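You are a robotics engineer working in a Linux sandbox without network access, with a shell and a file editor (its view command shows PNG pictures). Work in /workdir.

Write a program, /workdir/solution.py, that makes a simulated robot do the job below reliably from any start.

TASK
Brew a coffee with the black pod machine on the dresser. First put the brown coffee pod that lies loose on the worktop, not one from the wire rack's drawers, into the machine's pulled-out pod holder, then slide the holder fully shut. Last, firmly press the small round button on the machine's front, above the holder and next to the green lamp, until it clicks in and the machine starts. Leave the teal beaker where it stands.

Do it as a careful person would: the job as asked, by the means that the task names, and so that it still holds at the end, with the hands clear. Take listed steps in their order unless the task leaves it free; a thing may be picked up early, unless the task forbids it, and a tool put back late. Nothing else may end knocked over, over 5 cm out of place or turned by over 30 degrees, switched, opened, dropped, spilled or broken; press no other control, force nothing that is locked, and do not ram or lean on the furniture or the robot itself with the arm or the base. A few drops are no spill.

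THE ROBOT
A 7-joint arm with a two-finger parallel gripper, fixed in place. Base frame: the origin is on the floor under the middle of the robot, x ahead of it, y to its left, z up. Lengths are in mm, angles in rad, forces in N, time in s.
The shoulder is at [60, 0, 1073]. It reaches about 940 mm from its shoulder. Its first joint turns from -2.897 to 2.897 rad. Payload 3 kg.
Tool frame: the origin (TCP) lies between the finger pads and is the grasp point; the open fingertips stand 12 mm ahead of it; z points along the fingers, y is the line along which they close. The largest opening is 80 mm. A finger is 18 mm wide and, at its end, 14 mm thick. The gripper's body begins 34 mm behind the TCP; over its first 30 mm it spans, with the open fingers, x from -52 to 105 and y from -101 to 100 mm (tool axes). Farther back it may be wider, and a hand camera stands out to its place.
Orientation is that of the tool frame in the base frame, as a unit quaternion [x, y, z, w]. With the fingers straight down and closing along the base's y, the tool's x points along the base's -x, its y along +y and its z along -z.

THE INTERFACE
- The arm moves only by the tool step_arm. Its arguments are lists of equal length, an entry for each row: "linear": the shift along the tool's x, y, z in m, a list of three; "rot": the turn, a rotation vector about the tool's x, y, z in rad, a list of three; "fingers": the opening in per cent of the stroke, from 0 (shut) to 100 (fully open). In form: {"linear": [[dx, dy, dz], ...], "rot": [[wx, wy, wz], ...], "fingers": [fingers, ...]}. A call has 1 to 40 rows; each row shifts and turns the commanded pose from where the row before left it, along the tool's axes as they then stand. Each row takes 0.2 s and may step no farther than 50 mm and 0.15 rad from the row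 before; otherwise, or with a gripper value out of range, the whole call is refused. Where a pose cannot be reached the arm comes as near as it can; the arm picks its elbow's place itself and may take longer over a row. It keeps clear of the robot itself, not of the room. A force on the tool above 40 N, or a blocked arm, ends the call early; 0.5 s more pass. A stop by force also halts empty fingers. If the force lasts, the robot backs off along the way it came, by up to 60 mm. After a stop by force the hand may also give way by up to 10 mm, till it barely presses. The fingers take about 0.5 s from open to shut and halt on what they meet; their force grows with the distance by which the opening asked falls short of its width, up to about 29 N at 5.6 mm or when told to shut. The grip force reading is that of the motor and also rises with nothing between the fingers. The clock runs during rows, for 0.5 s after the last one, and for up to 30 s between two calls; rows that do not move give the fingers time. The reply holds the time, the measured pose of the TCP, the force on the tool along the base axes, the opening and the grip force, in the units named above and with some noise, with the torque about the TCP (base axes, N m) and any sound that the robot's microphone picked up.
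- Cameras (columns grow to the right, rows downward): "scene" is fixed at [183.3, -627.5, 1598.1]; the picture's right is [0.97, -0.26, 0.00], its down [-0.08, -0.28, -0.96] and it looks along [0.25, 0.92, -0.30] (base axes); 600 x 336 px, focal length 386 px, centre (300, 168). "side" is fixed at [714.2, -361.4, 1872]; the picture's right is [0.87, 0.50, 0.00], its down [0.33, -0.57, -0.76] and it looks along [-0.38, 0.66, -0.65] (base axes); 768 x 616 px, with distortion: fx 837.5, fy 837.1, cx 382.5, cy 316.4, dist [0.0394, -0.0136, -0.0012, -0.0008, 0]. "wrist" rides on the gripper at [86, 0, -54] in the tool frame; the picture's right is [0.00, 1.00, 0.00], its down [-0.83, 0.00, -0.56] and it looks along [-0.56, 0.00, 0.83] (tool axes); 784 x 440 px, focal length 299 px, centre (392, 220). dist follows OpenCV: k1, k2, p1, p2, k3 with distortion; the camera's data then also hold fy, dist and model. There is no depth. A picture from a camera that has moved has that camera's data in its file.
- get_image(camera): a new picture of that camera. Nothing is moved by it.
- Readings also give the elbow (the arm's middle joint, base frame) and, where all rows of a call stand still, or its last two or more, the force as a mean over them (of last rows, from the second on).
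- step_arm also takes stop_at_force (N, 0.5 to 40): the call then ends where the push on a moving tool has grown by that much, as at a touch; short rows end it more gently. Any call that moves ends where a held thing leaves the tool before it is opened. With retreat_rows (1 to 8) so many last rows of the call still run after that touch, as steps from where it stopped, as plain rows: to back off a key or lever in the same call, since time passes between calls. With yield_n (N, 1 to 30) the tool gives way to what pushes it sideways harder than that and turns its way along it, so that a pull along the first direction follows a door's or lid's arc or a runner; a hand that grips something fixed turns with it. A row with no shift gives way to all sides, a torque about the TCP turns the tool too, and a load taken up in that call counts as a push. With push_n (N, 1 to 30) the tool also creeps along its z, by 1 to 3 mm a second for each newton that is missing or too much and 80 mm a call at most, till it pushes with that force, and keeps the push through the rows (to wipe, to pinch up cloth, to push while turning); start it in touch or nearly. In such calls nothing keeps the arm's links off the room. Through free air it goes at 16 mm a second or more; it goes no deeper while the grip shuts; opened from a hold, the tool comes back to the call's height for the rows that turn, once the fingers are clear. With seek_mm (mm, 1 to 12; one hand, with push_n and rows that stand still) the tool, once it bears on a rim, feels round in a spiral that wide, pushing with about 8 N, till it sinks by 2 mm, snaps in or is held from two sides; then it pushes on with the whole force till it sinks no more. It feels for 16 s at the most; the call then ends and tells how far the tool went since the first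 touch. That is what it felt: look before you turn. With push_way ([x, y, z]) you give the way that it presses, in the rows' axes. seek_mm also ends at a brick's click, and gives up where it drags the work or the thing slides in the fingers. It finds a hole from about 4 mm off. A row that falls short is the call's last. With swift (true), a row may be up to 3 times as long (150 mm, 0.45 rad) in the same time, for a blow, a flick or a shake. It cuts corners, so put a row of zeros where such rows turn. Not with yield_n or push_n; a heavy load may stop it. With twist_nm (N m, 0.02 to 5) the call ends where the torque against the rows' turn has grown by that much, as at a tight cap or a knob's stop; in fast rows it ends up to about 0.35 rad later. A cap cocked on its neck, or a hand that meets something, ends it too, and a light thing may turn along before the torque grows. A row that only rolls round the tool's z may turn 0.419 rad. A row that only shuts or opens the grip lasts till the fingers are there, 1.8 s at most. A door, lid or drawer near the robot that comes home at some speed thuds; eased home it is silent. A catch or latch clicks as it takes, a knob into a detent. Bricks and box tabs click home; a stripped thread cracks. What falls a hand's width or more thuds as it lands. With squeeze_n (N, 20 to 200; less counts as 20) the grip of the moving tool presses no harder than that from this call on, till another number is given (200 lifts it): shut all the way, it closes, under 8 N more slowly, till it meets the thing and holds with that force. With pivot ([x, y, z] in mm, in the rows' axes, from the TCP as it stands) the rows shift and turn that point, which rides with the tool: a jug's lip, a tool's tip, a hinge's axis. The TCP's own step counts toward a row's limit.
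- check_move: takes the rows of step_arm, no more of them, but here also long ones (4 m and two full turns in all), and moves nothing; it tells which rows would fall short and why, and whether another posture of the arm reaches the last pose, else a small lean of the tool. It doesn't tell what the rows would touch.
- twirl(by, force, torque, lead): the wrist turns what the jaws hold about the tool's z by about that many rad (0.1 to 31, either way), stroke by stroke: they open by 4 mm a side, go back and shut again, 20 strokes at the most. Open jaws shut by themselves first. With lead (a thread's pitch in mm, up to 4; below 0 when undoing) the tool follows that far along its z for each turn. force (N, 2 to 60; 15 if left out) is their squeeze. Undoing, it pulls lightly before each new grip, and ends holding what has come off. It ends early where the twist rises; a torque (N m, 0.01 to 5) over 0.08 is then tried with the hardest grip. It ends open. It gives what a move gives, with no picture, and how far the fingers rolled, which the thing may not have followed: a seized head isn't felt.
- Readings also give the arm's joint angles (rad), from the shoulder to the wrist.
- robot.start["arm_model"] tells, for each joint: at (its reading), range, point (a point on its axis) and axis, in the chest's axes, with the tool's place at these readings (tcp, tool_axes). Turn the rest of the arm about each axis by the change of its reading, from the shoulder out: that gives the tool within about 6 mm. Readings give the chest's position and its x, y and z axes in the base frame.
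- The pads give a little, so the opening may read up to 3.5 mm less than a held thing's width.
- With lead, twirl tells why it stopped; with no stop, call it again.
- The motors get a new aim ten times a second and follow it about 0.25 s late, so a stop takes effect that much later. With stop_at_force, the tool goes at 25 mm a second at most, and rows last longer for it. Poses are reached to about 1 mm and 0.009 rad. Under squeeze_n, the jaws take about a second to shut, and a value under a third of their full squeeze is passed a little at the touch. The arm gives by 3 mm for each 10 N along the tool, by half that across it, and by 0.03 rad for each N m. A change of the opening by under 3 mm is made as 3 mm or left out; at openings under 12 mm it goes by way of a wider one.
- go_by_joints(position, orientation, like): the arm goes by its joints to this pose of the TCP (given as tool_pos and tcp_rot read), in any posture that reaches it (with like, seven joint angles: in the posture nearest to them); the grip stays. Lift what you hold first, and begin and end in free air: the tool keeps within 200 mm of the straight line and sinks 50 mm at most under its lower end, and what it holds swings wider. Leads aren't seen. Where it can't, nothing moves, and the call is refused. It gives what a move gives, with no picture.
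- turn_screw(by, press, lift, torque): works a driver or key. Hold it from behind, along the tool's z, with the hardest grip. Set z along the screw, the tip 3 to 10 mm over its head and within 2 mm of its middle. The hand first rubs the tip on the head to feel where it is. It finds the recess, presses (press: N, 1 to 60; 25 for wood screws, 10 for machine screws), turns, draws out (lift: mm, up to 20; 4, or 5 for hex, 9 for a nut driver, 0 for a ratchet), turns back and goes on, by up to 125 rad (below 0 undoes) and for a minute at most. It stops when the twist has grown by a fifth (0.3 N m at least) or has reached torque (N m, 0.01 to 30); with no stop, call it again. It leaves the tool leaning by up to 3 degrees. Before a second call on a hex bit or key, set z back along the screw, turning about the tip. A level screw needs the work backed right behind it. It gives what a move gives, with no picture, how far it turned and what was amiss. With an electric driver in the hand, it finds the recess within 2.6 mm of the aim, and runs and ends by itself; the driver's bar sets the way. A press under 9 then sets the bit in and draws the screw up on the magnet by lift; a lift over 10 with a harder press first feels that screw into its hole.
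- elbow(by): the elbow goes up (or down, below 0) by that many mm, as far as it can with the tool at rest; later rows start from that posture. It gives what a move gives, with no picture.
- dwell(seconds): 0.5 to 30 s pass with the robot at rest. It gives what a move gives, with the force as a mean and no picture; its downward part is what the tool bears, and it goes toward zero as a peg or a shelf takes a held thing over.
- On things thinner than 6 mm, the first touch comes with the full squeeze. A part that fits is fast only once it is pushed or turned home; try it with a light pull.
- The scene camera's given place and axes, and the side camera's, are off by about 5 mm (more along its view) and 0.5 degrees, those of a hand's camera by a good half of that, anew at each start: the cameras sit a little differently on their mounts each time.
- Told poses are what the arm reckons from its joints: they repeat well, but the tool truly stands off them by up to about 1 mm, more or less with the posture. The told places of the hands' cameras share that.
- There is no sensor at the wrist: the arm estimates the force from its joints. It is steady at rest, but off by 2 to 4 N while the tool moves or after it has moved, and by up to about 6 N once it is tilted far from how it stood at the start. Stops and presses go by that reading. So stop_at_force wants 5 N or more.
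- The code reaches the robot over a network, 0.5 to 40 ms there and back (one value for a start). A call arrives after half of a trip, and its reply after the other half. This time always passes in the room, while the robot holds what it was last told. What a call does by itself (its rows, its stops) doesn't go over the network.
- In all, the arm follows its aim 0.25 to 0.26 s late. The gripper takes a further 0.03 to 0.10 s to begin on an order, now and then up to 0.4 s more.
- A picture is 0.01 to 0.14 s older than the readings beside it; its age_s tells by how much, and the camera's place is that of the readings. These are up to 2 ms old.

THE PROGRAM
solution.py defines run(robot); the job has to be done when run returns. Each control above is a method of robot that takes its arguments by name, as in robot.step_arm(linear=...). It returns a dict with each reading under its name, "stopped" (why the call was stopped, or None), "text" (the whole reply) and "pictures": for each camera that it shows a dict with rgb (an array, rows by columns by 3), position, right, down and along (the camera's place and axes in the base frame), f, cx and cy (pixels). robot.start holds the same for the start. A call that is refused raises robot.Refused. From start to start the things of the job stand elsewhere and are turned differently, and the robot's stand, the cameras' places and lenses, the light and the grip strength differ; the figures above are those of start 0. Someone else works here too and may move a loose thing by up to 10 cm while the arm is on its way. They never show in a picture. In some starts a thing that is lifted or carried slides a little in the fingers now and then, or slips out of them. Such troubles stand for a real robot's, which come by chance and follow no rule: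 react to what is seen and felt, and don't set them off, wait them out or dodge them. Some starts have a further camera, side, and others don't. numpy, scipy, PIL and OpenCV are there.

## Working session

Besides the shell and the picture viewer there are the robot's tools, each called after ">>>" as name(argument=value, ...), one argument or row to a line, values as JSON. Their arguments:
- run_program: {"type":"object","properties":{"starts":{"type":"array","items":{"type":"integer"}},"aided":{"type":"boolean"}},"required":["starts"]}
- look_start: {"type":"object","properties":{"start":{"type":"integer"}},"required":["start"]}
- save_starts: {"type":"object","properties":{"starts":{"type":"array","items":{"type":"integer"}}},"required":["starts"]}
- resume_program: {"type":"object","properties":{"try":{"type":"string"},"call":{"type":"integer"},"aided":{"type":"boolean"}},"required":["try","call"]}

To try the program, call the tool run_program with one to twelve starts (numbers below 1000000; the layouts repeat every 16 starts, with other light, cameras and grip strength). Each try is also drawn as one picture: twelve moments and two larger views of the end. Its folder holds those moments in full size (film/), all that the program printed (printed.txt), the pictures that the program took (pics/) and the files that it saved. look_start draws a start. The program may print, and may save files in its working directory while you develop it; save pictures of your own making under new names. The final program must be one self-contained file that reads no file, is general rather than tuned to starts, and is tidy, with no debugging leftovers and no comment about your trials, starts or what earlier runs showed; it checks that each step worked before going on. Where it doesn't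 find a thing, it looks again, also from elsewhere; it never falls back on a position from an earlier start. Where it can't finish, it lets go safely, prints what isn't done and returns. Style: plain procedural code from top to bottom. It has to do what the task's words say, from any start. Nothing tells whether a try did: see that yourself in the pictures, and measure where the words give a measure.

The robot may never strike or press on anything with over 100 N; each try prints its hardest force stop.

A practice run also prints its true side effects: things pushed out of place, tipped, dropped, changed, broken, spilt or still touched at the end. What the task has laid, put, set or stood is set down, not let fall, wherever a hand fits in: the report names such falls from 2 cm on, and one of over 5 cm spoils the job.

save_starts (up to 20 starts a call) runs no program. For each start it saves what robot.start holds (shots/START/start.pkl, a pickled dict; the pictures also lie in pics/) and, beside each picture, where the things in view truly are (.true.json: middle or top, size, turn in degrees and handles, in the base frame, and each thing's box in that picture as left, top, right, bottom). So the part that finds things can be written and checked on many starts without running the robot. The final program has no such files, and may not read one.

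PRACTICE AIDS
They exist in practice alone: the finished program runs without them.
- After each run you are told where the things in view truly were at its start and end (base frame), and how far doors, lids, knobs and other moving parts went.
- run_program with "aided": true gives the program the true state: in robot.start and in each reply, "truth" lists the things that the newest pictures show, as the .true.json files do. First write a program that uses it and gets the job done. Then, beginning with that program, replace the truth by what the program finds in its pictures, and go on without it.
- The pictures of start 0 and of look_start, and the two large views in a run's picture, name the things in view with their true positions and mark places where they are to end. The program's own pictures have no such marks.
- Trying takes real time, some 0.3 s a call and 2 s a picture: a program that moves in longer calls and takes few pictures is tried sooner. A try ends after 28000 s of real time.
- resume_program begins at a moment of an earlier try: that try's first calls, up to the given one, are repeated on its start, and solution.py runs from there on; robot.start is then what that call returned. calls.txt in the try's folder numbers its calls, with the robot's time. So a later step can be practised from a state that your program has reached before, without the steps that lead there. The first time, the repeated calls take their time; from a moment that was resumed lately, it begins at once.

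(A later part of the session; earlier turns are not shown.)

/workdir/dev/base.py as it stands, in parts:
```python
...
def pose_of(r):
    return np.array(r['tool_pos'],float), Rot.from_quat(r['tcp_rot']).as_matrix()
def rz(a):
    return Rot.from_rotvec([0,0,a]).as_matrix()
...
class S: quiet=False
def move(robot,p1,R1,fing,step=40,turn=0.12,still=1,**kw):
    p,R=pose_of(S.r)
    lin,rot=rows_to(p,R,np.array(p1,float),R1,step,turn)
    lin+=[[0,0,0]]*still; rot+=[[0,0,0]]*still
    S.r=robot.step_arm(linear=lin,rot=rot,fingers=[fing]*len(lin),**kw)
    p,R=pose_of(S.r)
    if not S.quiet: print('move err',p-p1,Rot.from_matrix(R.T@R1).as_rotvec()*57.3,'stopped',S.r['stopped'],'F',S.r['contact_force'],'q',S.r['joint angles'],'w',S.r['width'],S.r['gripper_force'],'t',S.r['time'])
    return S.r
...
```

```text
btn tcp [  26.02  -30.12 1344.4 ] F [-1.88 -1.51 -0.23] w 0.0 [] [('ee pod', [-79.0, 342.0, 925.0], 0, None), ('holder', [76.0, 0.0, 1268.0], None, 0.0), ('button', [46.0, -30.0, 1344.0], None, -0.0)]
btn tcp [  27.22  -30.33 1344.3 ] F [-1.85 -1.66 -0.26] w 0.0 [] [('ee pod', [-79.0, 342.0, 925.0], 0, None), ('holder', [76.0, 0.0, 1268.0], None, 0.0), ('button', [46.0, -30.0, 1344.0], None, -0.0)]
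btn tcp [  28.07  -30.62 1343.1 ] F [-1.86 -1.49 -0.11] w 0.0 [] [('ee pod', [-79.0, 342.0, 925.0], 0, None), ('holder', [76.0, 0.0, 1268.0], None, 0.0), ('button', [46.0, -30.0, 1344.0], None, -0.0)]
btn tcp [  28.71  -29.13 1344.7 ] F [-3.41 -0.54 -0.66] w 0.0 [] [('ee pod', [-79.0, 342.0, 925.0], 0, None), ('holder', [76.0, 0.0, 1268.0], None, 0.0), ('button', [47.0, -30.0, 1344.0], None, 0.3)]
btn tcp [  29.63  -30.19 1344.3 ] F [-4.85  0.03 -0.86] w 0.0 [] [('ee pod', [-79.0, 342.0, 925.0], 0, None), ('holder', [76.0, 0.0, 1268.0], None, 0.0), ('button', [47.0, -30.0, 1344.0], None, 1.3)]
btn tcp [  30.33  -30.05 1344.  ] F [-5.64  0.21 -0.7 ] w 0.0 ['heard: click'] [('ee pod', [-79.0, 342.0, 925.0], 0, None), ('holder', [76.0, 0.0, 1268.0], None, 0.0), ('button', [48.0, -30.0, 1344.0], None, 2.1)]
back tcp [   1.7  -29.7 1343.8] F [-1.34 -0.49 -0.7 ] w 0.0 [] [('ee pod', [-79.0, 342.0, 925.0], 0, None), ('holder', [76.0, 0.0, 1268.0], None, 0.0), ('button', [46.0, -30.0, 1344.0], None, -0.0)]
end tcp [ -70.29   -0.   1369.8 ] F [-2.4  -0.99 -0.4 ] w 80.0 [] [('ee pod', [-79.0, 342.0, 925.0], 0, None), ('holder', [76.0, 0.0, 1268.0], None, 0.0), ('button', [46.0, -30.0, 1344.0], None, -0.0)]
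 tcp [ -70.29   -0.   1369.8 ] F [-2.21 -0.95 -0.48] w 80.0 [] [('ee pod', [-79.0, 342.0, 925.0], 0, None), ('holder', [76.0, 0.0, 1268.0], None, 0.0), ('button', [46.0, -30.0, 1344.0], None, -0.0)]

start 14: the program ran to its end; ended at 88 s after 66 calls; force stops 0; side effects: none; picture: runs/005_start14/film.png
truly, at the start (base frame, mm): coffee pod middle [673.0, -486.0, 925.0], turned 102.0 degrees; coffee machine holder top [370.0, -476.0, 1256.0], turned 90.0 degrees; pod holder middle [370.0, -464.0, 1268.0], slid to 85.0 (shut 0.0, open 85.0); coffee button middle [340.0, -517.0, 1344.0], slid to -0.0 (shut 0.0, open 3.0); mug middle [135.0, -725.0, 1536.0], turned -176.0 degrees
truly, at the end (base frame, mm): coffee pod middle [762.0, -520.0, 925.0], turned 100.0 degrees; pod holder middle [369.0, -554.0, 1268.0], slid to 0.0 (shut 0.0, open 85.0); coffee button middle [339.0, -523.0, 1344.0], slid to -0.0 (shut 0.0, open 3.0); espresso beaker middle [366.0, -555.0, 1154.0], turned 92.0 degrees; pod coffee machine middle [369.0, -676.0, 1235.0], turned 180.0 degrees; mug middle [410.0, -726.0, 1536.0], turned -174.0 degrees; coffee pod middle [370.0, -530.0, 1022.0], turned 90.0 degrees; coffee pod middle [300.0, -530.0, 1022.0], turned 90.0 degrees; coffee pod middle [370.0, -600.0, 1022.0], turned 90.0 degrees; coffee pod middle [440.0, -600.0, 1022.0], turned 90.0 degrees; coffee pod middle [300.0, -600.0, 1022.0], turned 90.0 degrees; wire pod rack middle [370.0, -670.0, 1000.0], turned -180.0 degrees; mug middle [135.0, -725.0, 1536.0], turned -176.0 degrees; upper pod drawer middle [370.0, -662.0, 1011.0], slid to 0.0 (shut 0.0, open 200.0); coffee pod middle [370.0, -530.0, 939.0], turned 90.0 degrees
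truly, parts that move: pod holder slides from 0 (shut) to 85 (open) mm: 85 at the start, -0 to 85 on the way, 0 at the end; coffee button slides from 0 (shut) to 3 (open) mm: -0 at the start, -0 to 2.3 on the way, -0 at the end; upper pod drawer slides from 0 (shut) to 200 (open) mm: 0 at the start, 0 to 0 on the way, 0 at the end; tea light drawer slides from 0 (shut) to 205 (open) mm: 0 at the start, 0 to 0 on the way, 0 at the end; clothes peg drawer slides from 0 (shut) to 205 (open) mm: 0 at the start, 0 to 0 on the way, 0 at the end; right china cupboard door turns from 0 (shut) to 100 (open) degrees: 0 at the start, 0 to 0 on the way, 0 at the end
4.0, 392.0, 925.0], 0, None), ('holder', [78.0, -1.0, 1268.0], None, 0.0), ('button', [47.0, -31.0, 1344.0], None, -0.0)]
btn tcp [  24.4  -29.9 1344.2] F [1.35 1.73 0.02] w 0.0 [] [('ee pod', [44.0, 392.0, 925.0], 0, None), ('holder', [78.0, -1.0, 1268.0], None, 0.0), ('button', [47.0, -31.0, 1344.0], None, -0.0)]
btn tcp [  24.4  -29.9 1344.2] F [ 1.21  1.96 -0.51] w 0.0 [] [('ee pod', [44.0, 392.0, 925.0], 0, None), ('holder', [78.0, -1.0, 1268.0], None, 0.0), ('button', [47.0, -31.0, 1344.0], None, -0.0)]
btn tcp [  26.2  -30.2 1344.1] F [ 1.75  0.68 -1.42] w 0.0 [] [('ee pod', [44.0, 392.0, 925.0], 0, None), ('holder', [78.0, -1.0, 1268.0], None, 0.0), ('button', [47.0, -31.0, 1344.0], None, -0.0)]
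btn tcp [  27.6  -29.4 1344.3] F [ 1.95 -0.23 -0.12] w 0.0 [] [('ee pod', [44.0, 392.0, 925.0], 0, None), ('holder', [78.0, -1.0, 1268.0], None, 0.0), ('button', [47.0, -31.0, 1344.0], None, -0.0)]
btn tcp [  27.5  -30.5 1343.3] F [ 2.29 -0.54  0.85] w 0.0 [] [('ee pod', [44.0, 392.0, 925.0], 0, None), ('holder', [78.0, -1.0, 1268.0], None, 0.0), ('button', [47.0, -31.0, 1344.0], None, -0.0)]
btn tcp [  29.2  -30.4 1344.2] F [ 2.61 -0.98  1.67] w 0.0 [] [('ee pod', [44.0, 392.0, 925.0], 0, None), ('holder', [78.0, -1.0, 1268.0], None, 0.0), ('button', [47.0, -31.0, 1344.0], None, -0.0)]
btn tcp [  29.6  -29.4 1344.5] F [-0.62 -1.28  1.31] w 0.0 [] [('ee pod', [44.0, 392.0, 925.0], 0, None), ('holder', [78.0, -1.0, 1268.0], None, 0.0), ('button', [47.0, -31.0, 1344.0], None, 0.3)]
btn tcp [  30.8  -29.4 1343.5] F [-0.84 -1.2   1.37] w 0.0 [] [('ee pod', [44.0, 392.0, 925.0], 0, None), ('holder', [78.0, -1.0, 1268.0], None, 0.0), ('button', [48.0, -31.0, 1344.0], None, 1.2)]
btn tcp [  31.8  -30.7 1344.3] F [-1.48  0.22  0.2 ] w 0.0 ['heard: click'] [('ee pod', [44.0, 392.0, 925.0], 0, None), ('holder', [78.0, -1.0, 1268.0], None, 0.0), ('button', [49.0, -31.0, 1344.0], None, 2.3)]
back tcp [   0.   -30.3 1343.8] F [ 1.9 -0.6  0.4] w 0.0 [] [('ee pod', [44.0, 392.0, 925.0], 0, None), ('holder', [78.0, -1.0, 1268.0], None, 0.0), ('button', [47.0, -31.0, 1344.0], None, -0.0)]
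end tcp [ -69.6    1.2 1369.8] F [ 0.  -1.   1.7] w 80.0 [] [('ee pod', [44.0, 392.0, 925.0], 0, None), ('holder', [78.0, -1.0, 1268.0], None, 0.0), ('button', [47.0, -31.0, 1344.0], None, -0.0)]
 tcp [ -69.2    0.9 1369.9] F [-0.03 -0.95  1.76] w 80.0 [] [('ee pod', [44.0, 392.0, 925.0], 0, None), ('holder', [78.0, -1.0, 1268.0], None, 0.0), ('button', [47.0, -31.0, 1344.0], None, -0.0)]

start 15: the program ran to its end; ended at 61 s after 51 calls; force stops 0; side effects: none; picture: runs/005_start15/film.png
truly, at the start (base frame, mm): coffee pod middle [721.0, 254.0, 925.0], turned -39.0 degrees; coffee machine holder top [726.0, -30.0, 1256.0], turned 180.0 degrees; pod holder middle [714.0, -30.0, 1268.0], slid to 85.0 (shut 0.0, open 85.0); coffee button middle [767.0, -60.0, 1344.0], slid to -0.0 (shut 0.0, open 3.0)
truly, at the end (base frame, mm): coffee pod middle [811.0, -30.0, 1271.0], turned -58.0 degrees; pod holder middle [799.0, -30.0, 1268.0], slid to 0.0 (shut 0.0, open 85.0); coffee button middle [767.0, -60.0, 1344.0], slid to -0.0 (shut 0.0, open 3.0); espresso beaker middle [810.0, -30.0, 1154.0], turned 180.0 degrees; pod coffee machine middle [920.0, -30.0, 1235.0], turned -90.0 degrees; mug middle [976.0, 10.0, 1536.0], turned -84.0 degrees; mug middle [973.0, -128.0, 1536.0], turned -93.0 degrees; coffee pod middle [780.0, -30.0, 1022.0], turned -180.0 degrees; coffee pod middle [780.0, -100.0, 1022.0], turned -180.0 degrees; coffee pod middle [850.0, -100.0, 1022.0], turned -180.0 degrees; wire pod rack middle [920.0, -30.0, 1000.0], turned -90.0 degrees; mug middle [975.0, -265.0, 1536.0], turned -86.0 degrees; coffee water tank middle [1038.0, -30.0, 1188.0], turned -90.0 degrees; upper pod drawer middle [912.0, -30.0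, 1011.0], slid to 0.0 (shut 0.0, open 200.0)
truly, parts that move: pod holder slides from 0 (shut) to 85 (open) mm: 85 at the start, 0 to 85 on the way, 0 at the end; coffee button slides from 0 (shut) to 3 (open) mm: -0 at the start, -0 to 1.6 on the way, -0 at the end; upper pod drawer slides from 0 (shut) to 200 (open) mm: 0 at the start, 0 to 0 on the way, 0 at the end; tea light drawer slides from 0 (shut) to 205 (open) mm: 0 at the start, 0 to 0 on the way, 0 at the end; battery drawer slides from 0 (shut) to 394 (open) mm: 0 at the start, 0 to 0 on the way, 0 at the end; lower pod drawer slides from 0 (shut) to 200 (open) mm: 0 at the start, 0 to 0 on the way, 0 at the end; right china cupboard door turns from 0 (shut) to 100 (open) degrees: 0 at the start, 0 to 0 on the way, 0 at the end
pod', [72.0, 0.0, 1271.0], 0, None), ('holder', [63.0, 0.0, 1268.0], None, 9.9), ('button', [41.0, -30.0, 1344.0], None, -0.0)]
push tcp [  -8.2    0.3 1274.9] F [0.37 0.93 0.57] w 0.0 [] [('ee pod', [73.0, 0.0, 1271.0], 0, None), ('holder', [64.0, 0.0, 1268.0], None, 8.4), ('button', [41.0, -30.0, 1344.0], None, -0.0)]
push tcp [  -6.4    0.4 1275.2] F [-0.01  1.18 -0.13] w 0.0 [] [('ee pod', [75.0, 0.0, 1271.0], 0, None), ('holder', [65.0, 0.0, 1268.0], None, 7.0), ('button', [41.0, -30.0, 1344.0], None, -0.0)]
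push tcp [  -5.    -0.4 1275.4] F [ 0.32  1.63 -0.12] w 0.0 ['heard: click'] [('ee pod', [85.0, 0.0, 1271.0], 0, None), ('holder', [73.0, 0.0, 1268.0], None, 0.0), ('button', [41.0, -30.0, 1344.0], None, -0.0)]
shut tcp [ -69.9   -0.4 1370.2] F [ 0.2  0.1 -1.1] w 80.0 [] [('ee pod', [85.0, 0.0, 1271.0], 0, None), ('holder', [73.0, 0.0, 1268.0], None, 0.0), ('button', [41.0, -30.0, 1344.0], None, -0.0)]
prebtn tcp [   0.4  -30.  1343.2] F [ 0.6 -0.6 -0.9] w 0.0 [] [('ee pod', [85.0, 0.0, 1271.0], 0, None), ('holder', [73.0, 0.0, 1268.0], None, 0.0), ('button', [41.0, -30.0, 1344.0], None, -0.0)]
btn tcp [  22.   -29.8 1344.5] F [ 0.95 -0.06 -1.96] w 0.0 [] [('ee pod', [85.0, 0.0, 1271.0], 0, None), ('holder', [73.0, 0.0, 1268.0], None, 0.0), ('button', [41.0, -30.0, 1344.0], None, -0.0)]
btn tcp [  23.3  -30.5 1343.8] F [ 0.2   0.27 -1.05] w 0.0 [] [('ee pod', [85.0, 0.0, 1271.0], 0, None), ('holder', [73.0, 0.0, 1268.0], None, 0.0), ('button', [41.0, -30.0, 1344.0], None, -0.0)]
btn tcp [  23.3  -29.8 1343.6] F [-0.47 -0.2  -1.06] w 0.0 [] [('ee pod', [85.0, 0.0, 1271.0], 0, None), ('holder', [73.0, 0.0, 1268.0], None, 0.0), ('button', [41.0, -30.0, 1344.0], None, -0.0)]
btn tcp [  24.9  -30.1 1344.8] F [-0.95  0.08 -1.19] w 0.0 ['heard: click'] [('ee pod', [85.0, 0.0, 1271.0], 0, None), ('holder', [73.0, 0.0, 1268.0], None, 0.0), ('button', [43.0, -30.0, 1344.0], None, 1.6)]
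back tcp [   0.6  -29.8 1343.7] F [ 1.4  0.1 -0.8] w 0.0 [] [('ee pod', [85.0, 0.0, 1271.0], 0, None), ('holder', [73.0, 0.0, 1268.0], None, 0.0), ('button', [41.0, -30.0, 1344.0], None, -0.0)]
end tcp [ -70.6    0.2 1371.2] F [-0.2 -0.  -1.3] w 80.0 [] [('ee pod', [85.0, 0.0, 1271.0], 0, None), ('holder', [73.0, 0.0, 1268.0], None, 0.0), ('button', [41.0, -30.0, 1344.0], None, -0.0)]
 tcp [ -70.3    0.1 1370.9] F [-0.18 -0.07 -1.26] w 80.0 [] [('ee pod', [85.0, 0.0, 1271.0], 0, None), ('holder', [73.0, 0.0, 1268.0], None, 0.0), ('button', [41.0, -30.0, 1344.0], None, -0.0)]
```

```bash
cd /workdir; for s in 7 10 11 13 14; do echo == $s; head -21 runs/005_start$s/printed.txt | sed -E "s/, \('button.*//; s/the commanded pose now lies on the row's line, as far along as the tool got//; s/'ee pod', //" | cut -c1-330; done; for s in 0 1 2 3 8 9 15; do echo == $s;  grep -E "^(lift|up|over|touch)" runs/005_start$s/printed.txt | sed -E "s/, \('holder.*//; s/\[\"stopped.*got\"\]//"; done
```

```text
== 7
far tcp [-219.8   -0.2 1400.2] F [-0.1  1.8  0.5] w 79.9 [] [([32.0, 363.0, 925.0], 0, None), ('holder', [-12.0, -0.0, 1268.0], None, 85.0)
l tcp [-129.3   60.3 1399.8] F [-1.9  2.4  1. ] w 79.9 [] [([32.0, 363.0, 925.0], 0, None), ('holder', [-12.0, -0.0, 1268.0], None, 85.0)
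r tcp [-130.5  -59.8 1400. ] F [ 0.3  1.6 -0.7] w 79.9 [] [([32.0, 363.0, 925.0], 0, None), ('holder', [-12.0, -0.0, 1268.0], None, 85.0)
near tcp [ -69.7   -0.2 1370.3] F [0.5 2.2 0. ] w 79.9 [] [([32.0, 363.0, 925.0], 0, None), ('holder', [-12.0, -0.0, 1268.0], None, 85.0)
top tcp [-151.7  279.8 1330.4] F [-0.5 -1.4  0.5] w 79.9 [] [([32.0, 363.0, 925.0], 0, None), ('holder', [-12.0, -0.0, 1268.0], None, 85.0)
hover tcp [  32.7  363.4 1054.7] F [-1.   0.1  0.8] w 79.9 [] [([32.0, 363.0, 925.0], 0, None), ('holder', [-12.0, -0.0, 1268.0], None, 85.0)
hover tcp [ 31.7 362.8 985.5] F [0.9 2.  0.5] w 79.9 [] [([-21.0, 388.0, 925.0], 0, None), ('holder', [-12.0, -0.0, 1268.0], None, 85.0)
down tcp [-22.1 389.3 942.3] F [-0.1  1.5  1.2] w 79.9 [] [([-41.0, 398.0, 925.0], 0, None), ('holder', [-12.0, -0.0, 1268.0], None, 85.0)
shut tcp [-22.2 389.4 942.2] F [0.03 1.63 1.21] w 0.0 [] [([-60.0, 385.0, 925.0], 0, None), ('holder', [-12.0, -0.0, 1268.0], None, 85.0)
lift tcp [-22.2 389.3 985.1] F [-0.4  0.8 -0.2] w 0.0 [] [([-60.0, 385.0, 925.0], 0, None), ('holder', [-12.0, -0.0, 1268.0], None, 85.0)
up tcp [ -60.6  271.8 1346.2] F [-0.4  1.6  0. ] w 0.0 [] [([-60.0, 385.0, 925.0], 0, None), ('holder', [-12.0, -0.0, 1268.0], None, 85.0)
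front tcp [ -60.1   -0.6 1344.2] F [-0.9  1.9  0.8] w 0.0 [] [([-60.0, 385.0, 925.0], 0, None), ('holder', [-12.0, -0.0, 1268.0], None, 85.0)
over tcp [  -4.1    0.9 1339.5] F [ 0.6  3.3 -0.2] w 0.0 [] [([-60.0, 385.0, 925.0], 0, None), ('holder', [-12.0, -0.0, 1268.0], None, 85.0)
low tcp [  -3.9    0.1 1312.8] F [-0.6  0.7  0.7] w 0.0 [] [([-60.0, 385.0, 925.0], 0, None), ('holder', [-12.0, -0.0, 1268.0], None, 85.0)
touch tcp [  -4.    -0.1 1298.2] F [-1.   1.3  1.9] w 0.0 [] [([-60.0, 385.0, 925.0], 0, None), ('holder', [-12.0, -0.0, 1268.0], None, 85.0)
open tcp [  -3.9    0.1 1298.2] F [-1.13  1.65  1.77] w 32.4 [] [([-60.0, 385.0, 925.0], 0, None), ('holder', [-12.0, -0.0, 1268.0], None, 85.0)
in tcp [  -0.2    1.  1333.3] F [  5.4   1.  -19.2] w 32.4 [] [([-60.0, 385.0, 925.0], 0, None), ('holder', [-11.0, 1.0, 1303.0], None, 85.0)
pre tcp [-100.1    0.6 1275.5] F [0.7 2.3 0.2] w 0.0 [] [([-60.0, 385.0, 925.0], 0, None), ('holder', [-26.0, 1.0, 1268.0], None, 85.0)
push tcp [ -49.7   -0.3 1274.9] F [-1.12  1.94 -1.17] w 0.0 [] [([-60.0, 385.0, 925.0], 0, None), ('holder', [22.0, 1.0, 1268.0], None, 36.6)
push tcp [ -12.1   -1.9 1275.6] F [-6.47  1.37 -0.73] w 0.0 ['heard: click'] [([-60.0, 385.0, 925.0], 0, None), ('holder', [59.0, 1.0, 1268.0], None, -0.0)
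push tcp [  -8.2   -0.1 1274.7] F [-7.39  0.33 -0.41] w 0.0 [] [([-60.0, 385.0, 925.0], 0, None), ('holder', [63.0, 1.0, 1268.0], None, -0.0)
== 10
far tcp [-220.2   -0.2 1400. ] F [-2.8 -0.1 -0.7] w 80.0 [] [([13.0, 314.0, 925.0], 0, None), ('holder', [-12.0, -0.0, 1268.0], None, 85.0)
l tcp [-130.1   60.2 1400.1] F [-0.   1.4 -0.7] w 80.0 [] [([13.0, 314.0, 925.0], 0, None), ('holder', [-12.0, -0.0, 1268.0], None, 85.0)
r tcp [-130.6  -60.  1400.4] F [ 0.1 -1.6 -0.6] w 80.0 [] [([13.0, 314.0, 925.0], 0, None), ('holder', [-12.0, -0.0, 1268.0], None, 85.0)
near tcp [ -70.1   -0.  1369.5] F [-0.6 -0.8  0.5] w 80.0 [] [([13.0, 314.0, 925.0], 0, None), ('holder', [-12.0, -0.0, 1268.0], None, 85.0)
top tcp [-149.8  279.5 1329.3] F [-0.5 -0.3 -0.3] w 80.0 [] [([13.0, 314.0, 925.0], 0, None), ('holder', [-12.0, -0.0, 1268.0], None, 85.0)
hover tcp [  11.9  314.9 1054.5] F [-0.6 -0.7 -1.6] w 80.0 [] [([13.0, 314.0, 925.0], 0, None), ('holder', [-12.0, -0.0, 1268.0], None, 85.0)
hover tcp [ 12.5 314.6 985. ] F [ 0.3 -1.5  0.1] w 80.0 [] [([64.0, 285.0, 925.0], 0, None), ('holder', [-12.0, -0.0, 1268.0], None, 85.0)
down tcp [ 66.4 283.6 950.1] F [-1.6 -1.9  1.5] w 80.0 ["stopped in row 3: the force on the tool changed by as much as was asked; "] [([90.0, 272.0, 926.0], 2, None), ('holder', [-12.0, -0.0, 1268.0], None, 85.0)
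shut tcp [ 66.7 284.  950.9] F [-0.99 -0.94  1.26] w 0.0 [] [([93.0, 297.0, 925.0], 0, None), ('holder', [-12.0, -0.0, 1268.0], None, 85.0)
lift tcp [ 65.8 283.7 984.3] F [ 1.  -1.3 -1.3] w 0.0 [] [([93.0, 297.0, 925.0], 0, None), ('holder', [-12.0, -0.0, 1268.0], None, 85.0)
up tcp [ -59.1  270.6 1345.1] F [ 0.4 -1.3  1.4] w 0.0 [] [([93.0, 297.0, 925.0], 0, None), ('holder', [-12.0, -0.0, 1268.0], None, 85.0)
front tcp [ -61.8   -0.  1346. ] F [ 0.5 -2.   1.6] w 0.0 [] [([93.0, 297.0, 925.0], 0, None), ('holder', [-12.0, -0.0, 1268.0], None, 85.0)
over tcp [  -3.5    0.3 1340.1] F [-0.4 -0.5  1.6] w 0.0 [] [([93.0, 297.0, 925.0], 0, None), ('holder', [-12.0, -0.0, 1268.0], None, 85.0)
low tcp [  -3.8    0.1 1312.5] F [-1.8 -0.2  0.3] w 0.0 [] [([93.0, 297.0, 925.0], 0, None), ('holder', [-12.0, -0.0, 1268.0], None, 85.0)
touch tcp [  -3.4    0.1 1297.5] F [ 0.7 -0.8 -0.3] w 0.0 [] [([93.0, 297.0, 925.0], 0, None), ('holder', [-12.0, -0.0, 1268.0], None, 85.0)
open tcp [  -3.4   -0.2 1297.6] F [ 1.9  -3.01  0.57] w 34.2 [] [([93.0, 297.0, 925.0], 0, None), ('holder', [-13.0, -0.0, 1268.0], None, 85.0)
in tcp [  -1.4    1.6 1331.8] F [  6.   -0.4 -20.4] w 34.2 [] [([93.0, 297.0, 925.0], 0, None), ('holder', [-12.0, 2.0, 1303.0], None, 85.0)
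pre tcp [-100.1    0.6 1274.6] F [ 0.  -0.2 -0.1] w 0.0 [] [([93.0, 297.0, 925.0], 0, None), ('holder', [-27.0, 2.0, 1268.0], None, 85.0)
push tcp [ -49.7    0.2 1275.3] F [0.26 0.39 1.6 ] w 0.0 [] [([93.0, 297.0, 925.0], 0, None), ('holder', [22.0, 2.0, 1268.0], None, 35.7)
push tcp [ -13.    -0.2 1275.5] F [-8.9  -1.8   0.42] w 0.0 ['heard: click'] [([93.0, 297.0, 925.0], 0, None), ('holder', [59.0, 2.0, 1268.0], None, -0.0)
push tcp [  -7.2   -0.9 1275.8] F [-7.68 -1.17  1.5 ] w 0.0 [] [([93.0, 297.0, 925.0], 0, None), ('holder', [64.0, 1.0, 1268.0], None, -0.0)
== 11
far tcp [-219.91    0.14 1399.6 ] F [ 0.42  0.99 -0.9 ] w 80.0 [] [([-107.0, 476.0, 925.0], 0, None), ('holder', [-13.0, 0.0, 1268.0], None, 85.0)
l tcp [-129.54   60.25 1400.4 ] F [-0.78  0.92 -0.4 ] w 80.0 [] [([-107.0, 476.0, 925.0], 0, None), ('holder', [-13.0, 0.0, 1268.0], None, 85.0)
r tcp [-129.97  -60.25 1400.1 ] F [ 0.42  0.85 -1.5 ] w 80.0 [] [([-107.0, 476.0, 925.0], 0, None), ('holder', [-13.0, 0.0, 1268.0], None, 85.0)
near tcp [ -69.86   -0.28 1370.3 ] F [-0.49  0.64 -1.1 ] w 80.0 [] [([-107.0, 476.0, 925.0], 0, None), ('holder', [-13.0, 0.0, 1268.0], None, 85.0)
top tcp [-150.19  280.58 1330.7 ] F [ 0.28  0.85 -2.3 ] w 80.0 [] [([-107.0, 476.0, 925.0], 0, None), ('holder', [-13.0, 0.0, 1268.0], None, 85.0)
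hover tcp [-107.2   475.03 1053.9 ] F [ 0.92  1.06 -0.9 ] w 80.0 [] [([-107.0, 476.0, 925.0], 0, None), ('holder', [-13.0, 0.0, 1268.0], None, 85.0)
hover tcp [-106.21  476.17  985.7 ] F [ 0.21  0.35 -1.  ] w 80.0 [] [([-107.0, 476.0, 925.0], 0, None), ('holder', [-13.0, 0.0, 1268.0], None, 85.0)
down tcp [-106.63  475.46  942.1 ] F [ 0.14 -0.14 -1.5 ] w 80.0 [] [([-107.0, 476.0, 925.0], 0, None), ('holder', [-13.0, 0.0, 1268.0], None, 85.0)
shut tcp [-106.63  475.6   942.1 ] F [ 0.27 -0.14 -1.58] w 44.5 [] [([-107.0, 474.0, 925.0], 0, None), ('holder', [-13.0, 0.0, 1268.0], None, 85.0)
lift tcp [-106.84  475.95  985.2 ] F [ 0.42  0.28 -0.7 ] w 44.5 [] [([-107.0, 476.0, 968.0], 0, None), ('holder', [-13.0, 0.0, 1268.0], None, 85.0)
up tcp [ -61.87  270.19 1345.4 ] F [ 0.07  0.49 -0.5 ] w 0.0 ['heard: thud', 'stopped in row 12: the held thing left the tool; the commanded pose is now the measured one'] [([-239.0, 222.0, 959.0], 106, None), ('holder', [-13.0, 0.0, 1268.0], None, 85.0)
front tcp [ -60.39   -0.57 1344.2 ] F [ 0.57  0.71 -0.3 ] w 0.0 ['heard: thud'] [([-334.0, 327.0, 19.0], 76, None), ('holder', [-13.0, 0.0, 1268.0], None, 85.0)
over tcp [  -2.83   -0.28 1340.7 ] F [ 0.28  1.56 -1.3 ] w 0.0 [] [([-334.0, 327.0, 19.0], 76, None), ('holder', [-13.0, 0.0, 1268.0], None, 85.0)
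low tcp [  -4.81    0.85 1312.  ] F [-0.07  0.78 -0.8 ] w 0.0 [] [([-334.0, 327.0, 19.0], 76, None), ('holder', [-13.0, 0.0, 1268.0], None, 85.0)
touch tcp [  -3.32   -0.49 1298.  ] F [ 0.57 -0.   -0.6 ] w 0.0 [] [([-334.0, 327.0, 19.0], 76, None), ('holder', [-13.0, 0.0, 1268.0], None, 85.0)
open tcp [  -2.83    0.   1298.  ] F [ 0.91  2.72 -0.6 ] w 34.0 [] [([-334.0, 327.0, 19.0], 76, None), ('holder', [-12.0, -1.0, 1268.0], None, 84.6)
in tcp [  -1.34   -0.78 1332.8 ] F [  4.67   0.71 -21.  ] w 34.0 [] [([-334.0, 327.0, 19.0], 76, None), ('holder', [-13.0, -1.0, 1303.0], None, 85.0)
pre tcp [ -99.14    0.42 1275.8 ] F [ 1.27  1.13 -0.6 ] w 0.0 [] [([-334.0, 327.0, 19.0], 76, None), ('holder', [-28.0, -2.0, 1268.0], None, 85.0)
push tcp [ -50.84    0.35 1275.1 ] F [ 0.47  1.03 -0.55] w 0.0 [] [([-334.0, 327.0, 19.0], 76, None), ('holder', [21.0, -2.0, 1268.0], None, 36.8)
push tcp [ -13.08    0.35 1275.5 ] F [-10.39   0.5   -1.44] w 0.0 ['heard: click'] [([-334.0, 327.0, 19.0], 76, None), ('holder', [59.0, -2.0, 1268.0], None, -0.0)
push tcp [  -7.14   -0.35 1275.  ] F [-8.86  0.56 -0.76] w 0.0 [] [([-334.0, 327.0, 19.0], 76, None), ('holder', [64.0, -2.0, 1268.0], None, -0.0)
== 13
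far tcp [-220.19    0.57 1400.1 ] F [-1.98 -1.41 -0.5 ] w 80.0 [] [([-89.0, 424.0, 925.0], 0, None), ('holder', [-13.0, -0.0, 1268.0], None, 85.0)
l tcp [-129.26   59.96 1400.  ] F [-1.41 -2.12  0.3 ] w 80.0 [] [([-89.0, 424.0, 925.0], 0, None), ('holder', [-13.0, -0.0, 1268.0], None, 85.0)
r tcp [-130.04  -60.74 1398.9 ] F [-1.56 -1.27 -0.4 ] w 80.0 [] [([-89.0, 424.0, 925.0], 0, None), ('holder', [-13.0, -0.0, 1268.0], None, 85.0)
near tcp [ -69.58   -0.28 1369.7 ] F [-1.84 -0.99 -0.9 ] w 80.0 [] [([-89.0, 424.0, 925.0], 0, None), ('holder', [-13.0, -0.0, 1268.0], None, 85.0)
top tcp [-150.9   280.01 1329.9 ] F [-1.2  -1.91 -0.4 ] w 80.0 [] [([-89.0, 424.0, 925.0], 0, None), ('holder', [-13.0, -0.0, 1268.0], None, 85.0)
hover tcp [ -87.68  423.27 1054.9 ] F [-0.71 -1.7   0.6 ] w 80.0 [] [([-89.0, 424.0, 925.0], 0, None), ('holder', [-13.0, -0.0, 1268.0], None, 85.0)
hover tcp [-89.59 423.63 984.6 ] F [-0.78  0.21 -0.2 ] w 80.0 [] [([-71.0, 370.0, 925.0], 0, None), ('holder', [-13.0, -0.0, 1268.0], None, 85.0)
down tcp [-71.28 371.51 954.6 ] F [-0.92 -0.07  2.6 ] w 80.0 ["stopped in row 2: the force on the tool changed by as much as was asked; "] [([-60.0, 334.0, 925.0], 1, None), ('holder', [-13.0, -0.0, 1268.0], None, 85.0)
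shut tcp [-71.28 370.24 953.5 ] F [-0.96  0.08  1.05] w 0.0 [] [([-79.0, 342.0, 925.0], 0, None), ('holder', [-13.0, -0.0, 1268.0], None, 85.0)
lift tcp [-71.35 370.17 985.5 ] F [-1.41  0.28  1.2 ] w 0.0 [] [([-79.0, 342.0, 925.0], 0, None), ('holder', [-13.0, -0.0, 1268.0], None, 85.0)
up tcp [ -62.01  268.35 1345.4 ] F [-2.19 -1.48  0.1 ] w 0.0 [] [([-79.0, 342.0, 925.0], 0, None), ('holder', [-13.0, -0.0, 1268.0], None, 85.0)
front tcp [ -59.33    0.49 1344.7 ] F [-1.77 -1.63 -0.4 ] w 0.0 [] [([-79.0, 342.0, 925.0], 0, None), ('holder', [-13.0, -0.0, 1268.0], None, 85.0)
over tcp [  -4.03   -0.21 1340.2 ] F [-0.92 -0.92 -1.3 ] w 0.0 [] [([-79.0, 342.0, 925.0], 0, None), ('holder', [-13.0, -0.0, 1268.0], None, 85.0)
low tcp [  -4.45    0.07 1311.8 ] F [-2.19 -0.21  0.1 ] w 0.0 [] [([-79.0, 342.0, 925.0], 0, None), ('holder', [-13.0, -0.0, 1268.0], None, 85.0)
touch tcp [  -3.96    0.28 1298.6 ] F [-1.56 -0.42  0.4 ] w 0.0 [] [([-79.0, 342.0, 925.0], 0, None), ('holder', [-13.0, -0.0, 1268.0], None, 85.0)
open tcp [  -3.68   -0.14 1298.6 ] F [-1.95 -0.62  0.63] w 32.9 [] [([-79.0, 342.0, 925.0], 0, None), ('holder', [-13.0, -0.0, 1268.0], None, 84.7)
in tcp [  -0.92    0.49 1334.4 ] F [  4.38  -1.56 -19.3 ] w 32.9 [] [([-79.0, 342.0, 925.0], 0, None), ('holder', [-11.0, -0.0, 1304.0], None, 85.0)
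pre tcp [-100.62    0.64 1275.3 ] F [-1.63 -1.06  0.7 ] w 0.0 [] [([-79.0, 342.0, 925.0], 0, None), ('holder', [-29.0, 1.0, 1268.0], None, 85.0)
push tcp [ -49.29   -0.35 1274.9 ] F [-2.47 -0.2  -0.06] w 0.0 [] [([-79.0, 342.0, 925.0], 0, None), ('holder', [22.0, 1.0, 1268.0], None, 34.2)
push tcp [ -12.73    1.13 1275.5 ] F [-10.56  -1.21   0.39] w 0.0 ['heard: click'] [([-79.0, 342.0, 925.0], 0, None), ('holder', [58.0, 0.0, 1268.0], None, -0.0)
push tcp [  -8.27    0.07 1274.5 ] F [-10.46  -0.62   0.81] w 0.0 [] [([-79.0, 342.0, 925.0], 0, None), ('holder', [63.0, 1.0, 1268.0], None, -0.0)
== 14
far tcp [-220.5    0.4 1399.9] F [-0.5 -2.7  0.9] w 80.0 [] [([10.0, 303.0, 925.0], 0, None), ('holder', [-12.0, -0.0, 1268.0], None, 85.0)
l tcp [-129.1   59.4 1399.4] F [ 0.7 -1.8  1.3] w 80.0 [] [([10.0, 303.0, 925.0], 0, None), ('holder', [-12.0, -0.0, 1268.0], None, 85.0)
r tcp [-130.5  -59.8 1399.9] F [ 2.2 -0.2  0.1] w 80.0 [] [([10.0, 303.0, 925.0], 0, None), ('holder', [-12.0, -0.0, 1268.0], None, 85.0)
near tcp [ -69.5    0.1 1370.5] F [ 0.7 -1.4 -0.1] w 80.0 [] [([10.0, 303.0, 925.0], 0, None), ('holder', [-12.0, -0.0, 1268.0], None, 85.0)
top tcp [-148.7  267.9 1330.6] F [ 1.1 -0.5  1.2] w 80.0 ['out of reach, approached as far as the arm can: row 8 (row 8: the arm is stretched; short by 13.0 mm and 0.017 rad)'] [([10.0, 303.0, 925.0], 0, None), ('holder', [-12.0, -0.0, 1268.0], None, 85.0)
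hover tcp [  11.3  301.3 1054.8] F [ 1.  -0.2  0.5] w 80.0 [] [([10.0, 303.0, 925.0], 0, None), ('holder', [-12.0, -0.0, 1268.0], None, 85.0)
hover tcp [  9.5 302.7 985.6] F [ 1.2 -0.8  1.2] w 80.0 [] [([30.0, 356.0, 925.0], 0, None), ('holder', [-12.0, -0.0, 1268.0], None, 85.0)
down tcp [ 30.3 356.3 942. ] F [ 0.2 -1.  -0.4] w 80.0 [] [([44.0, 392.0, 925.0], 0, None), ('holder', [-12.0, -0.0, 1268.0], None, 85.0)
shut tcp [ 30.3 356.3 942. ] F [ 0.17 -1.13 -0.39] w 0.0 [] [([44.0, 392.0, 925.0], 0, None), ('holder', [-12.0, -0.0, 1268.0], None, 85.0)
lift tcp [ 30.  356.  985.8] F [-0.1  0.8 -0.2] w 0.0 [] [([44.0, 392.0, 925.0], 0, None), ('holder', [-12.0, -0.0, 1268.0], None, 85.0)
up tcp [ -57.2  272.9 1330.1] F [ 1.3 -0.4  0.9] w 0.0 ['out of reach, approached as far as the arm can: row 10 (row 10: the arm is stretched; short by 16.0 mm and 0.035 rad)'] [([44.0, 392.0, 925.0], 0, None), ('holder', [-12.0, -0.0, 1268.0], None, 85.0)
front tcp [ -60.1   -0.2 1344.7] F [-0.7 -0.4  0.5] w 0.0 [] [([44.0, 392.0, 925.0], 0, None), ('holder', [-12.0, -0.0, 1268.0], None, 85.0)
over tcp [  -2.9   -0.4 1340.2] F [-0.2  0.4  0.3] w 0.0 [] [([44.0, 392.0, 925.0], 0, None), ('holder', [-12.0, -0.0, 1268.0], None, 85.0)
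low tcp [  -4.5    0.7 1311.9] F [ 0.7 -1.7  1.1] w 0.0 [] [([44.0, 392.0, 925.0], 0, None), ('holder', [-12.0, -0.0, 1268.0], None, 85.0)
touch tcp [  -4.4   -0.9 1298. ] F [ 0.3 -1.8 -0.2] w 0.0 [] [([44.0, 392.0, 925.0], 0, None), ('holder', [-12.0, -0.0, 1268.0], None, 85.0)
open tcp [  -4.5   -0.4 1298.1] F [1.62 1.17 0.17] w 33.0 [] [([44.0, 392.0, 925.0], 0, None), ('holder', [-13.0, -0.0, 1268.0], None, 85.0)
in tcp [  -0.6   -0.4 1333.9] F [  6.1  -0.5 -19.2] w 33.0 [] [([44.0, 392.0, 925.0], 0, None), ('holder', [-11.0, -1.0, 1304.0], None, 85.0)
pre tcp [ -99.9   -0.  1275.4] F [ 1.7  1.7 -0.3] w 0.0 [] [([44.0, 392.0, 925.0], 0, None), ('holder', [-26.0, -1.0, 1268.0], None, 85.0)
push tcp [ -50.6    0.1 1275.1] F [ 0.86 -0.16  1.17] w 0.0 [] [([44.0, 392.0, 925.0], 0, None), ('holder', [21.0, -1.0, 1268.0], None, 37.9)
push tcp [ -12.6    1.6 1276.2] F [-8.23  0.25  0.55] w 0.0 ['heard: click'] [([44.0, 392.0, 925.0], 0, None), ('holder', [59.0, -1.0, 1268.0], None, -0.0)
push tcp [  -8.5   -0.4 1275.4] F [-8.22 -0.1   0.05] w 0.0 [] [([44.0, 392.0, 925.0], 0, None), ('holder', [63.0, -1.0, 1268.0], None, -0.0)
== 0
lift tcp [  7.14 245.44 985.  ] F [ 0.28  1.56 -0.5 ] w 44.3 [] [('ee pod', [7.0, 245.0, 969.0], 1, None)
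up tcp [ -60.53  270.26 1344.9 ] F [-0.14  0.28  0.8 ] w 44.3 [] [('ee pod', [-60.0, 269.0, 1328.0], 0, None)
over tcp [  -3.96    0.57 1339.9 ] F [-0.57  0.85  0.5 ] w 44.3 [] [('ee pod', [-4.0, 0.0, 1323.0], 4, None)
touch tcp [  -3.54    0.42 1305.  ] F [ 1.77 -1.2   1.1 ] w 44.3  [('ee pod', [-4.0, -1.0, 1288.0], 4, None)
== 1
lift tcp [-59.3 474.6 985.1] F [ 0.5 -1.7  0. ] w 44.4 [] [('ee pod', [-60.0, 474.0, 969.0], 0, None)
up tcp [ -58.  269. 1345.] F [-1.2  0.3  0.4] w 44.4 [] [('ee pod', [-58.0, 269.0, 1329.0], 0, None)
over tcp [  -3.4    0.9 1339.3] F [-0.4  0.2  1.5] w 44.2 [] [('ee pod', [-4.0, 1.0, 1323.0], 0, None)
touch tcp [  -4.     0.3 1304.2] F [ 0.1 -0.5  1.6] w 44.2  [('ee pod', [-5.0, -0.0, 1288.0], 0, None)
== 2
lift tcp [-108.3  402.1  985. ] F [-0.1  1.2 -0.4] w 44.5 [] [('ee pod', [-108.0, 402.0, 969.0], 0, None)
up tcp [ -60.3  268.4 1345.1] F [-0.9  0.3 -1.1] w 44.5 [] [('ee pod', [-60.0, 268.0, 1329.0], 0, None)
over tcp [  -4.2    0.3 1339.5] F [-0.5 -0.9 -0.2] w 44.5 [] [('ee pod', [-4.0, -0.0, 1323.0], 1, None)
touch tcp [  -4.2    0.4 1304.9] F [-1.2 -0.7  3.5] w 44.5  [('ee pod', [-4.0, -0.0, 1289.0], 0, None)
== 3
lift tcp [-73.9 284.3 984.6] F [ 1.5 -0.5 -0.6] w 44.1 [] [('ee pod', [-74.0, 285.0, 968.0], 0, None)
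up tcp [ -59.8  269.8 1345.4] F [ 0.6  0.4 -1.2] w 44.1 [] [('ee pod', [-59.0, 270.0, 1329.0], 0, None)
over tcp [  -4.1    0.1 1339.7] F [ 0.9  0.7 -2.3] w 44.1 [] [('ee pod', [-4.0, -0.0, 1323.0], 0, None)
touch tcp [  -3.6    0.1 1304.8] F [ 1.8 -0.7  1.3] w 44.1  [('ee pod', [-3.0, -0.0, 1288.0], 0, None)
== 8
lift tcp [-36.13 468.74 985.4 ] F [ 0.07  0.92 -0.8 ] w 44.2 [] [('ee pod', [-36.0, 469.0, 968.0], 0, None)
up tcp [ -60.03  270.89 1345.  ] F [ 0.92  0.07 -1.2 ] w 44.2 [] [('ee pod', [-60.0, 271.0, 1327.0], 0, None)
over tcp [  -3.32    0.35 1339.6 ] F [ 2.19 -0.64 -0.9 ] w 44.2 [] [('ee pod', [-4.0, 1.0, 1322.0], 0, None)
touch tcp [  -4.1     0.14 1304.  ] F [3.75 0.78 0.  ] w 44.2  [('ee pod', [-4.0, 1.0, 1286.0], 0, None)
== 9
lift tcp [ -5.23 364.3  985.3 ] F [-0.99 -0.99 -0.7 ] w 44.4 [] [('ee pod', [-5.0, 364.0, 969.0], 0, None)
up tcp [ -61.24  269.41 1345.  ] F [ 0.57 -0.14 -1.8 ] w 44.4 [] [('ee pod', [-62.0, 269.0, 1328.0], 1, None)
over tcp [  -3.96    0.   1338.8 ] F [-2.05  0.35 -3.2 ] w 44.4 [] [('ee pod', [-4.0, -0.0, 1322.0], 0, None)
touch tcp [  -3.96    0.   1304.3 ] F [-0.99 -0.   -1.  ] w 44.4  [('ee pod', [-4.0, -0.0, 1288.0], 1, None)
== 15
lift tcp [ -5.  284.4 985.2] F [ 0.7  0.6 -1.8] w 44.1 [] [('ee pod', [-6.0, 286.0, 968.0], 0, None)
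up tcp [ -62.1  270.2 1344.7] F [ 0.1  0.8 -0.6] w 44.1 [] [('ee pod', [-62.0, 271.0, 1328.0], 0, None)
over tcp [  -4.1    0.5 1340.1] F [-1.1 -0.2 -0.8] w 44.1 [] [('ee pod', [-4.0, 2.0, 1323.0], 0, None)
touch tcp [  -3.6   -0.4 1304.7] F [0.1 0.4 0.8] w 44.1  [('ee pod', [-4.0, 1.0, 1288.0], 0, None)
```

```bash
cd /workdir; cp solution.py dev/aided1.py; head -24 runs/005_start11/calls.txt; cat dev/base.py > solution.py; cat >> solution.py <<'EOF'
def run(robot):
    S.r=robot.start; S.quiet=True
    a=np.radians(45); o=np.array([570,245,0.]); M=rz(a)
    def show(tag=''):
        r=S.r
        print(tag,r['time'],'tcp',(np.array(r['tool_pos'])-o)@M,'w',r['width'],r['gripper_force'],[l[:60] for l in r['text'].split('\n') if l.startswith(('heard','stopped','out of'))],[(((np.array(t['centre'])-o)@M).round(0).tolist(),t.get('tilt')) for t in r['truth'] if (t['name']=='coffee pod' and abs(((np.array(t['centre'])-o)@M)[1])>100)])
    p,H=pose_of(S.r)
    show()
    for q in [(-107,476,985),(-30,380,990),(50,290,995),(50,290,1050),(50,290,1100),(50,290,1150),(50,290,1200),(50,290,1250),(50,290,1300),(20,280,1345),(-20,220,1345)]:
        move(robot,o+M@q,H,0,step=15); show()
        if S.r['width']<10: break
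    for i in range(3):
        S.r=robot.dwell(seconds=0.5); show()
    robot.get_image(camera='wrist');robot.get_image(camera='scene')
EOF
```

```text
1 2.4 s step_arm
2 2.4 s get_image
3 3.9 s step_arm
4 3.9 s get_image
5 5.6 s step_arm
6 5.6 s get_image
7 7.0 s step_arm
8 7.0 s get_image
9 9.3 s step_arm
10 9.4 s get_image
11 11.9 s step_arm
12 11.9 s get_image
13 13.1 s step_arm
14 13.1 s get_image
15 14.0 s step_arm
16 16.4 s step_arm
17 16.5 s get_image
18 18.1 s step_arm
19 19.2 s step_arm
20 19.2 s get_image
21 22.1 s step_arm
22 24.3 s step_arm
23 24.3 s get_image
24 25.4 s step_arm
```

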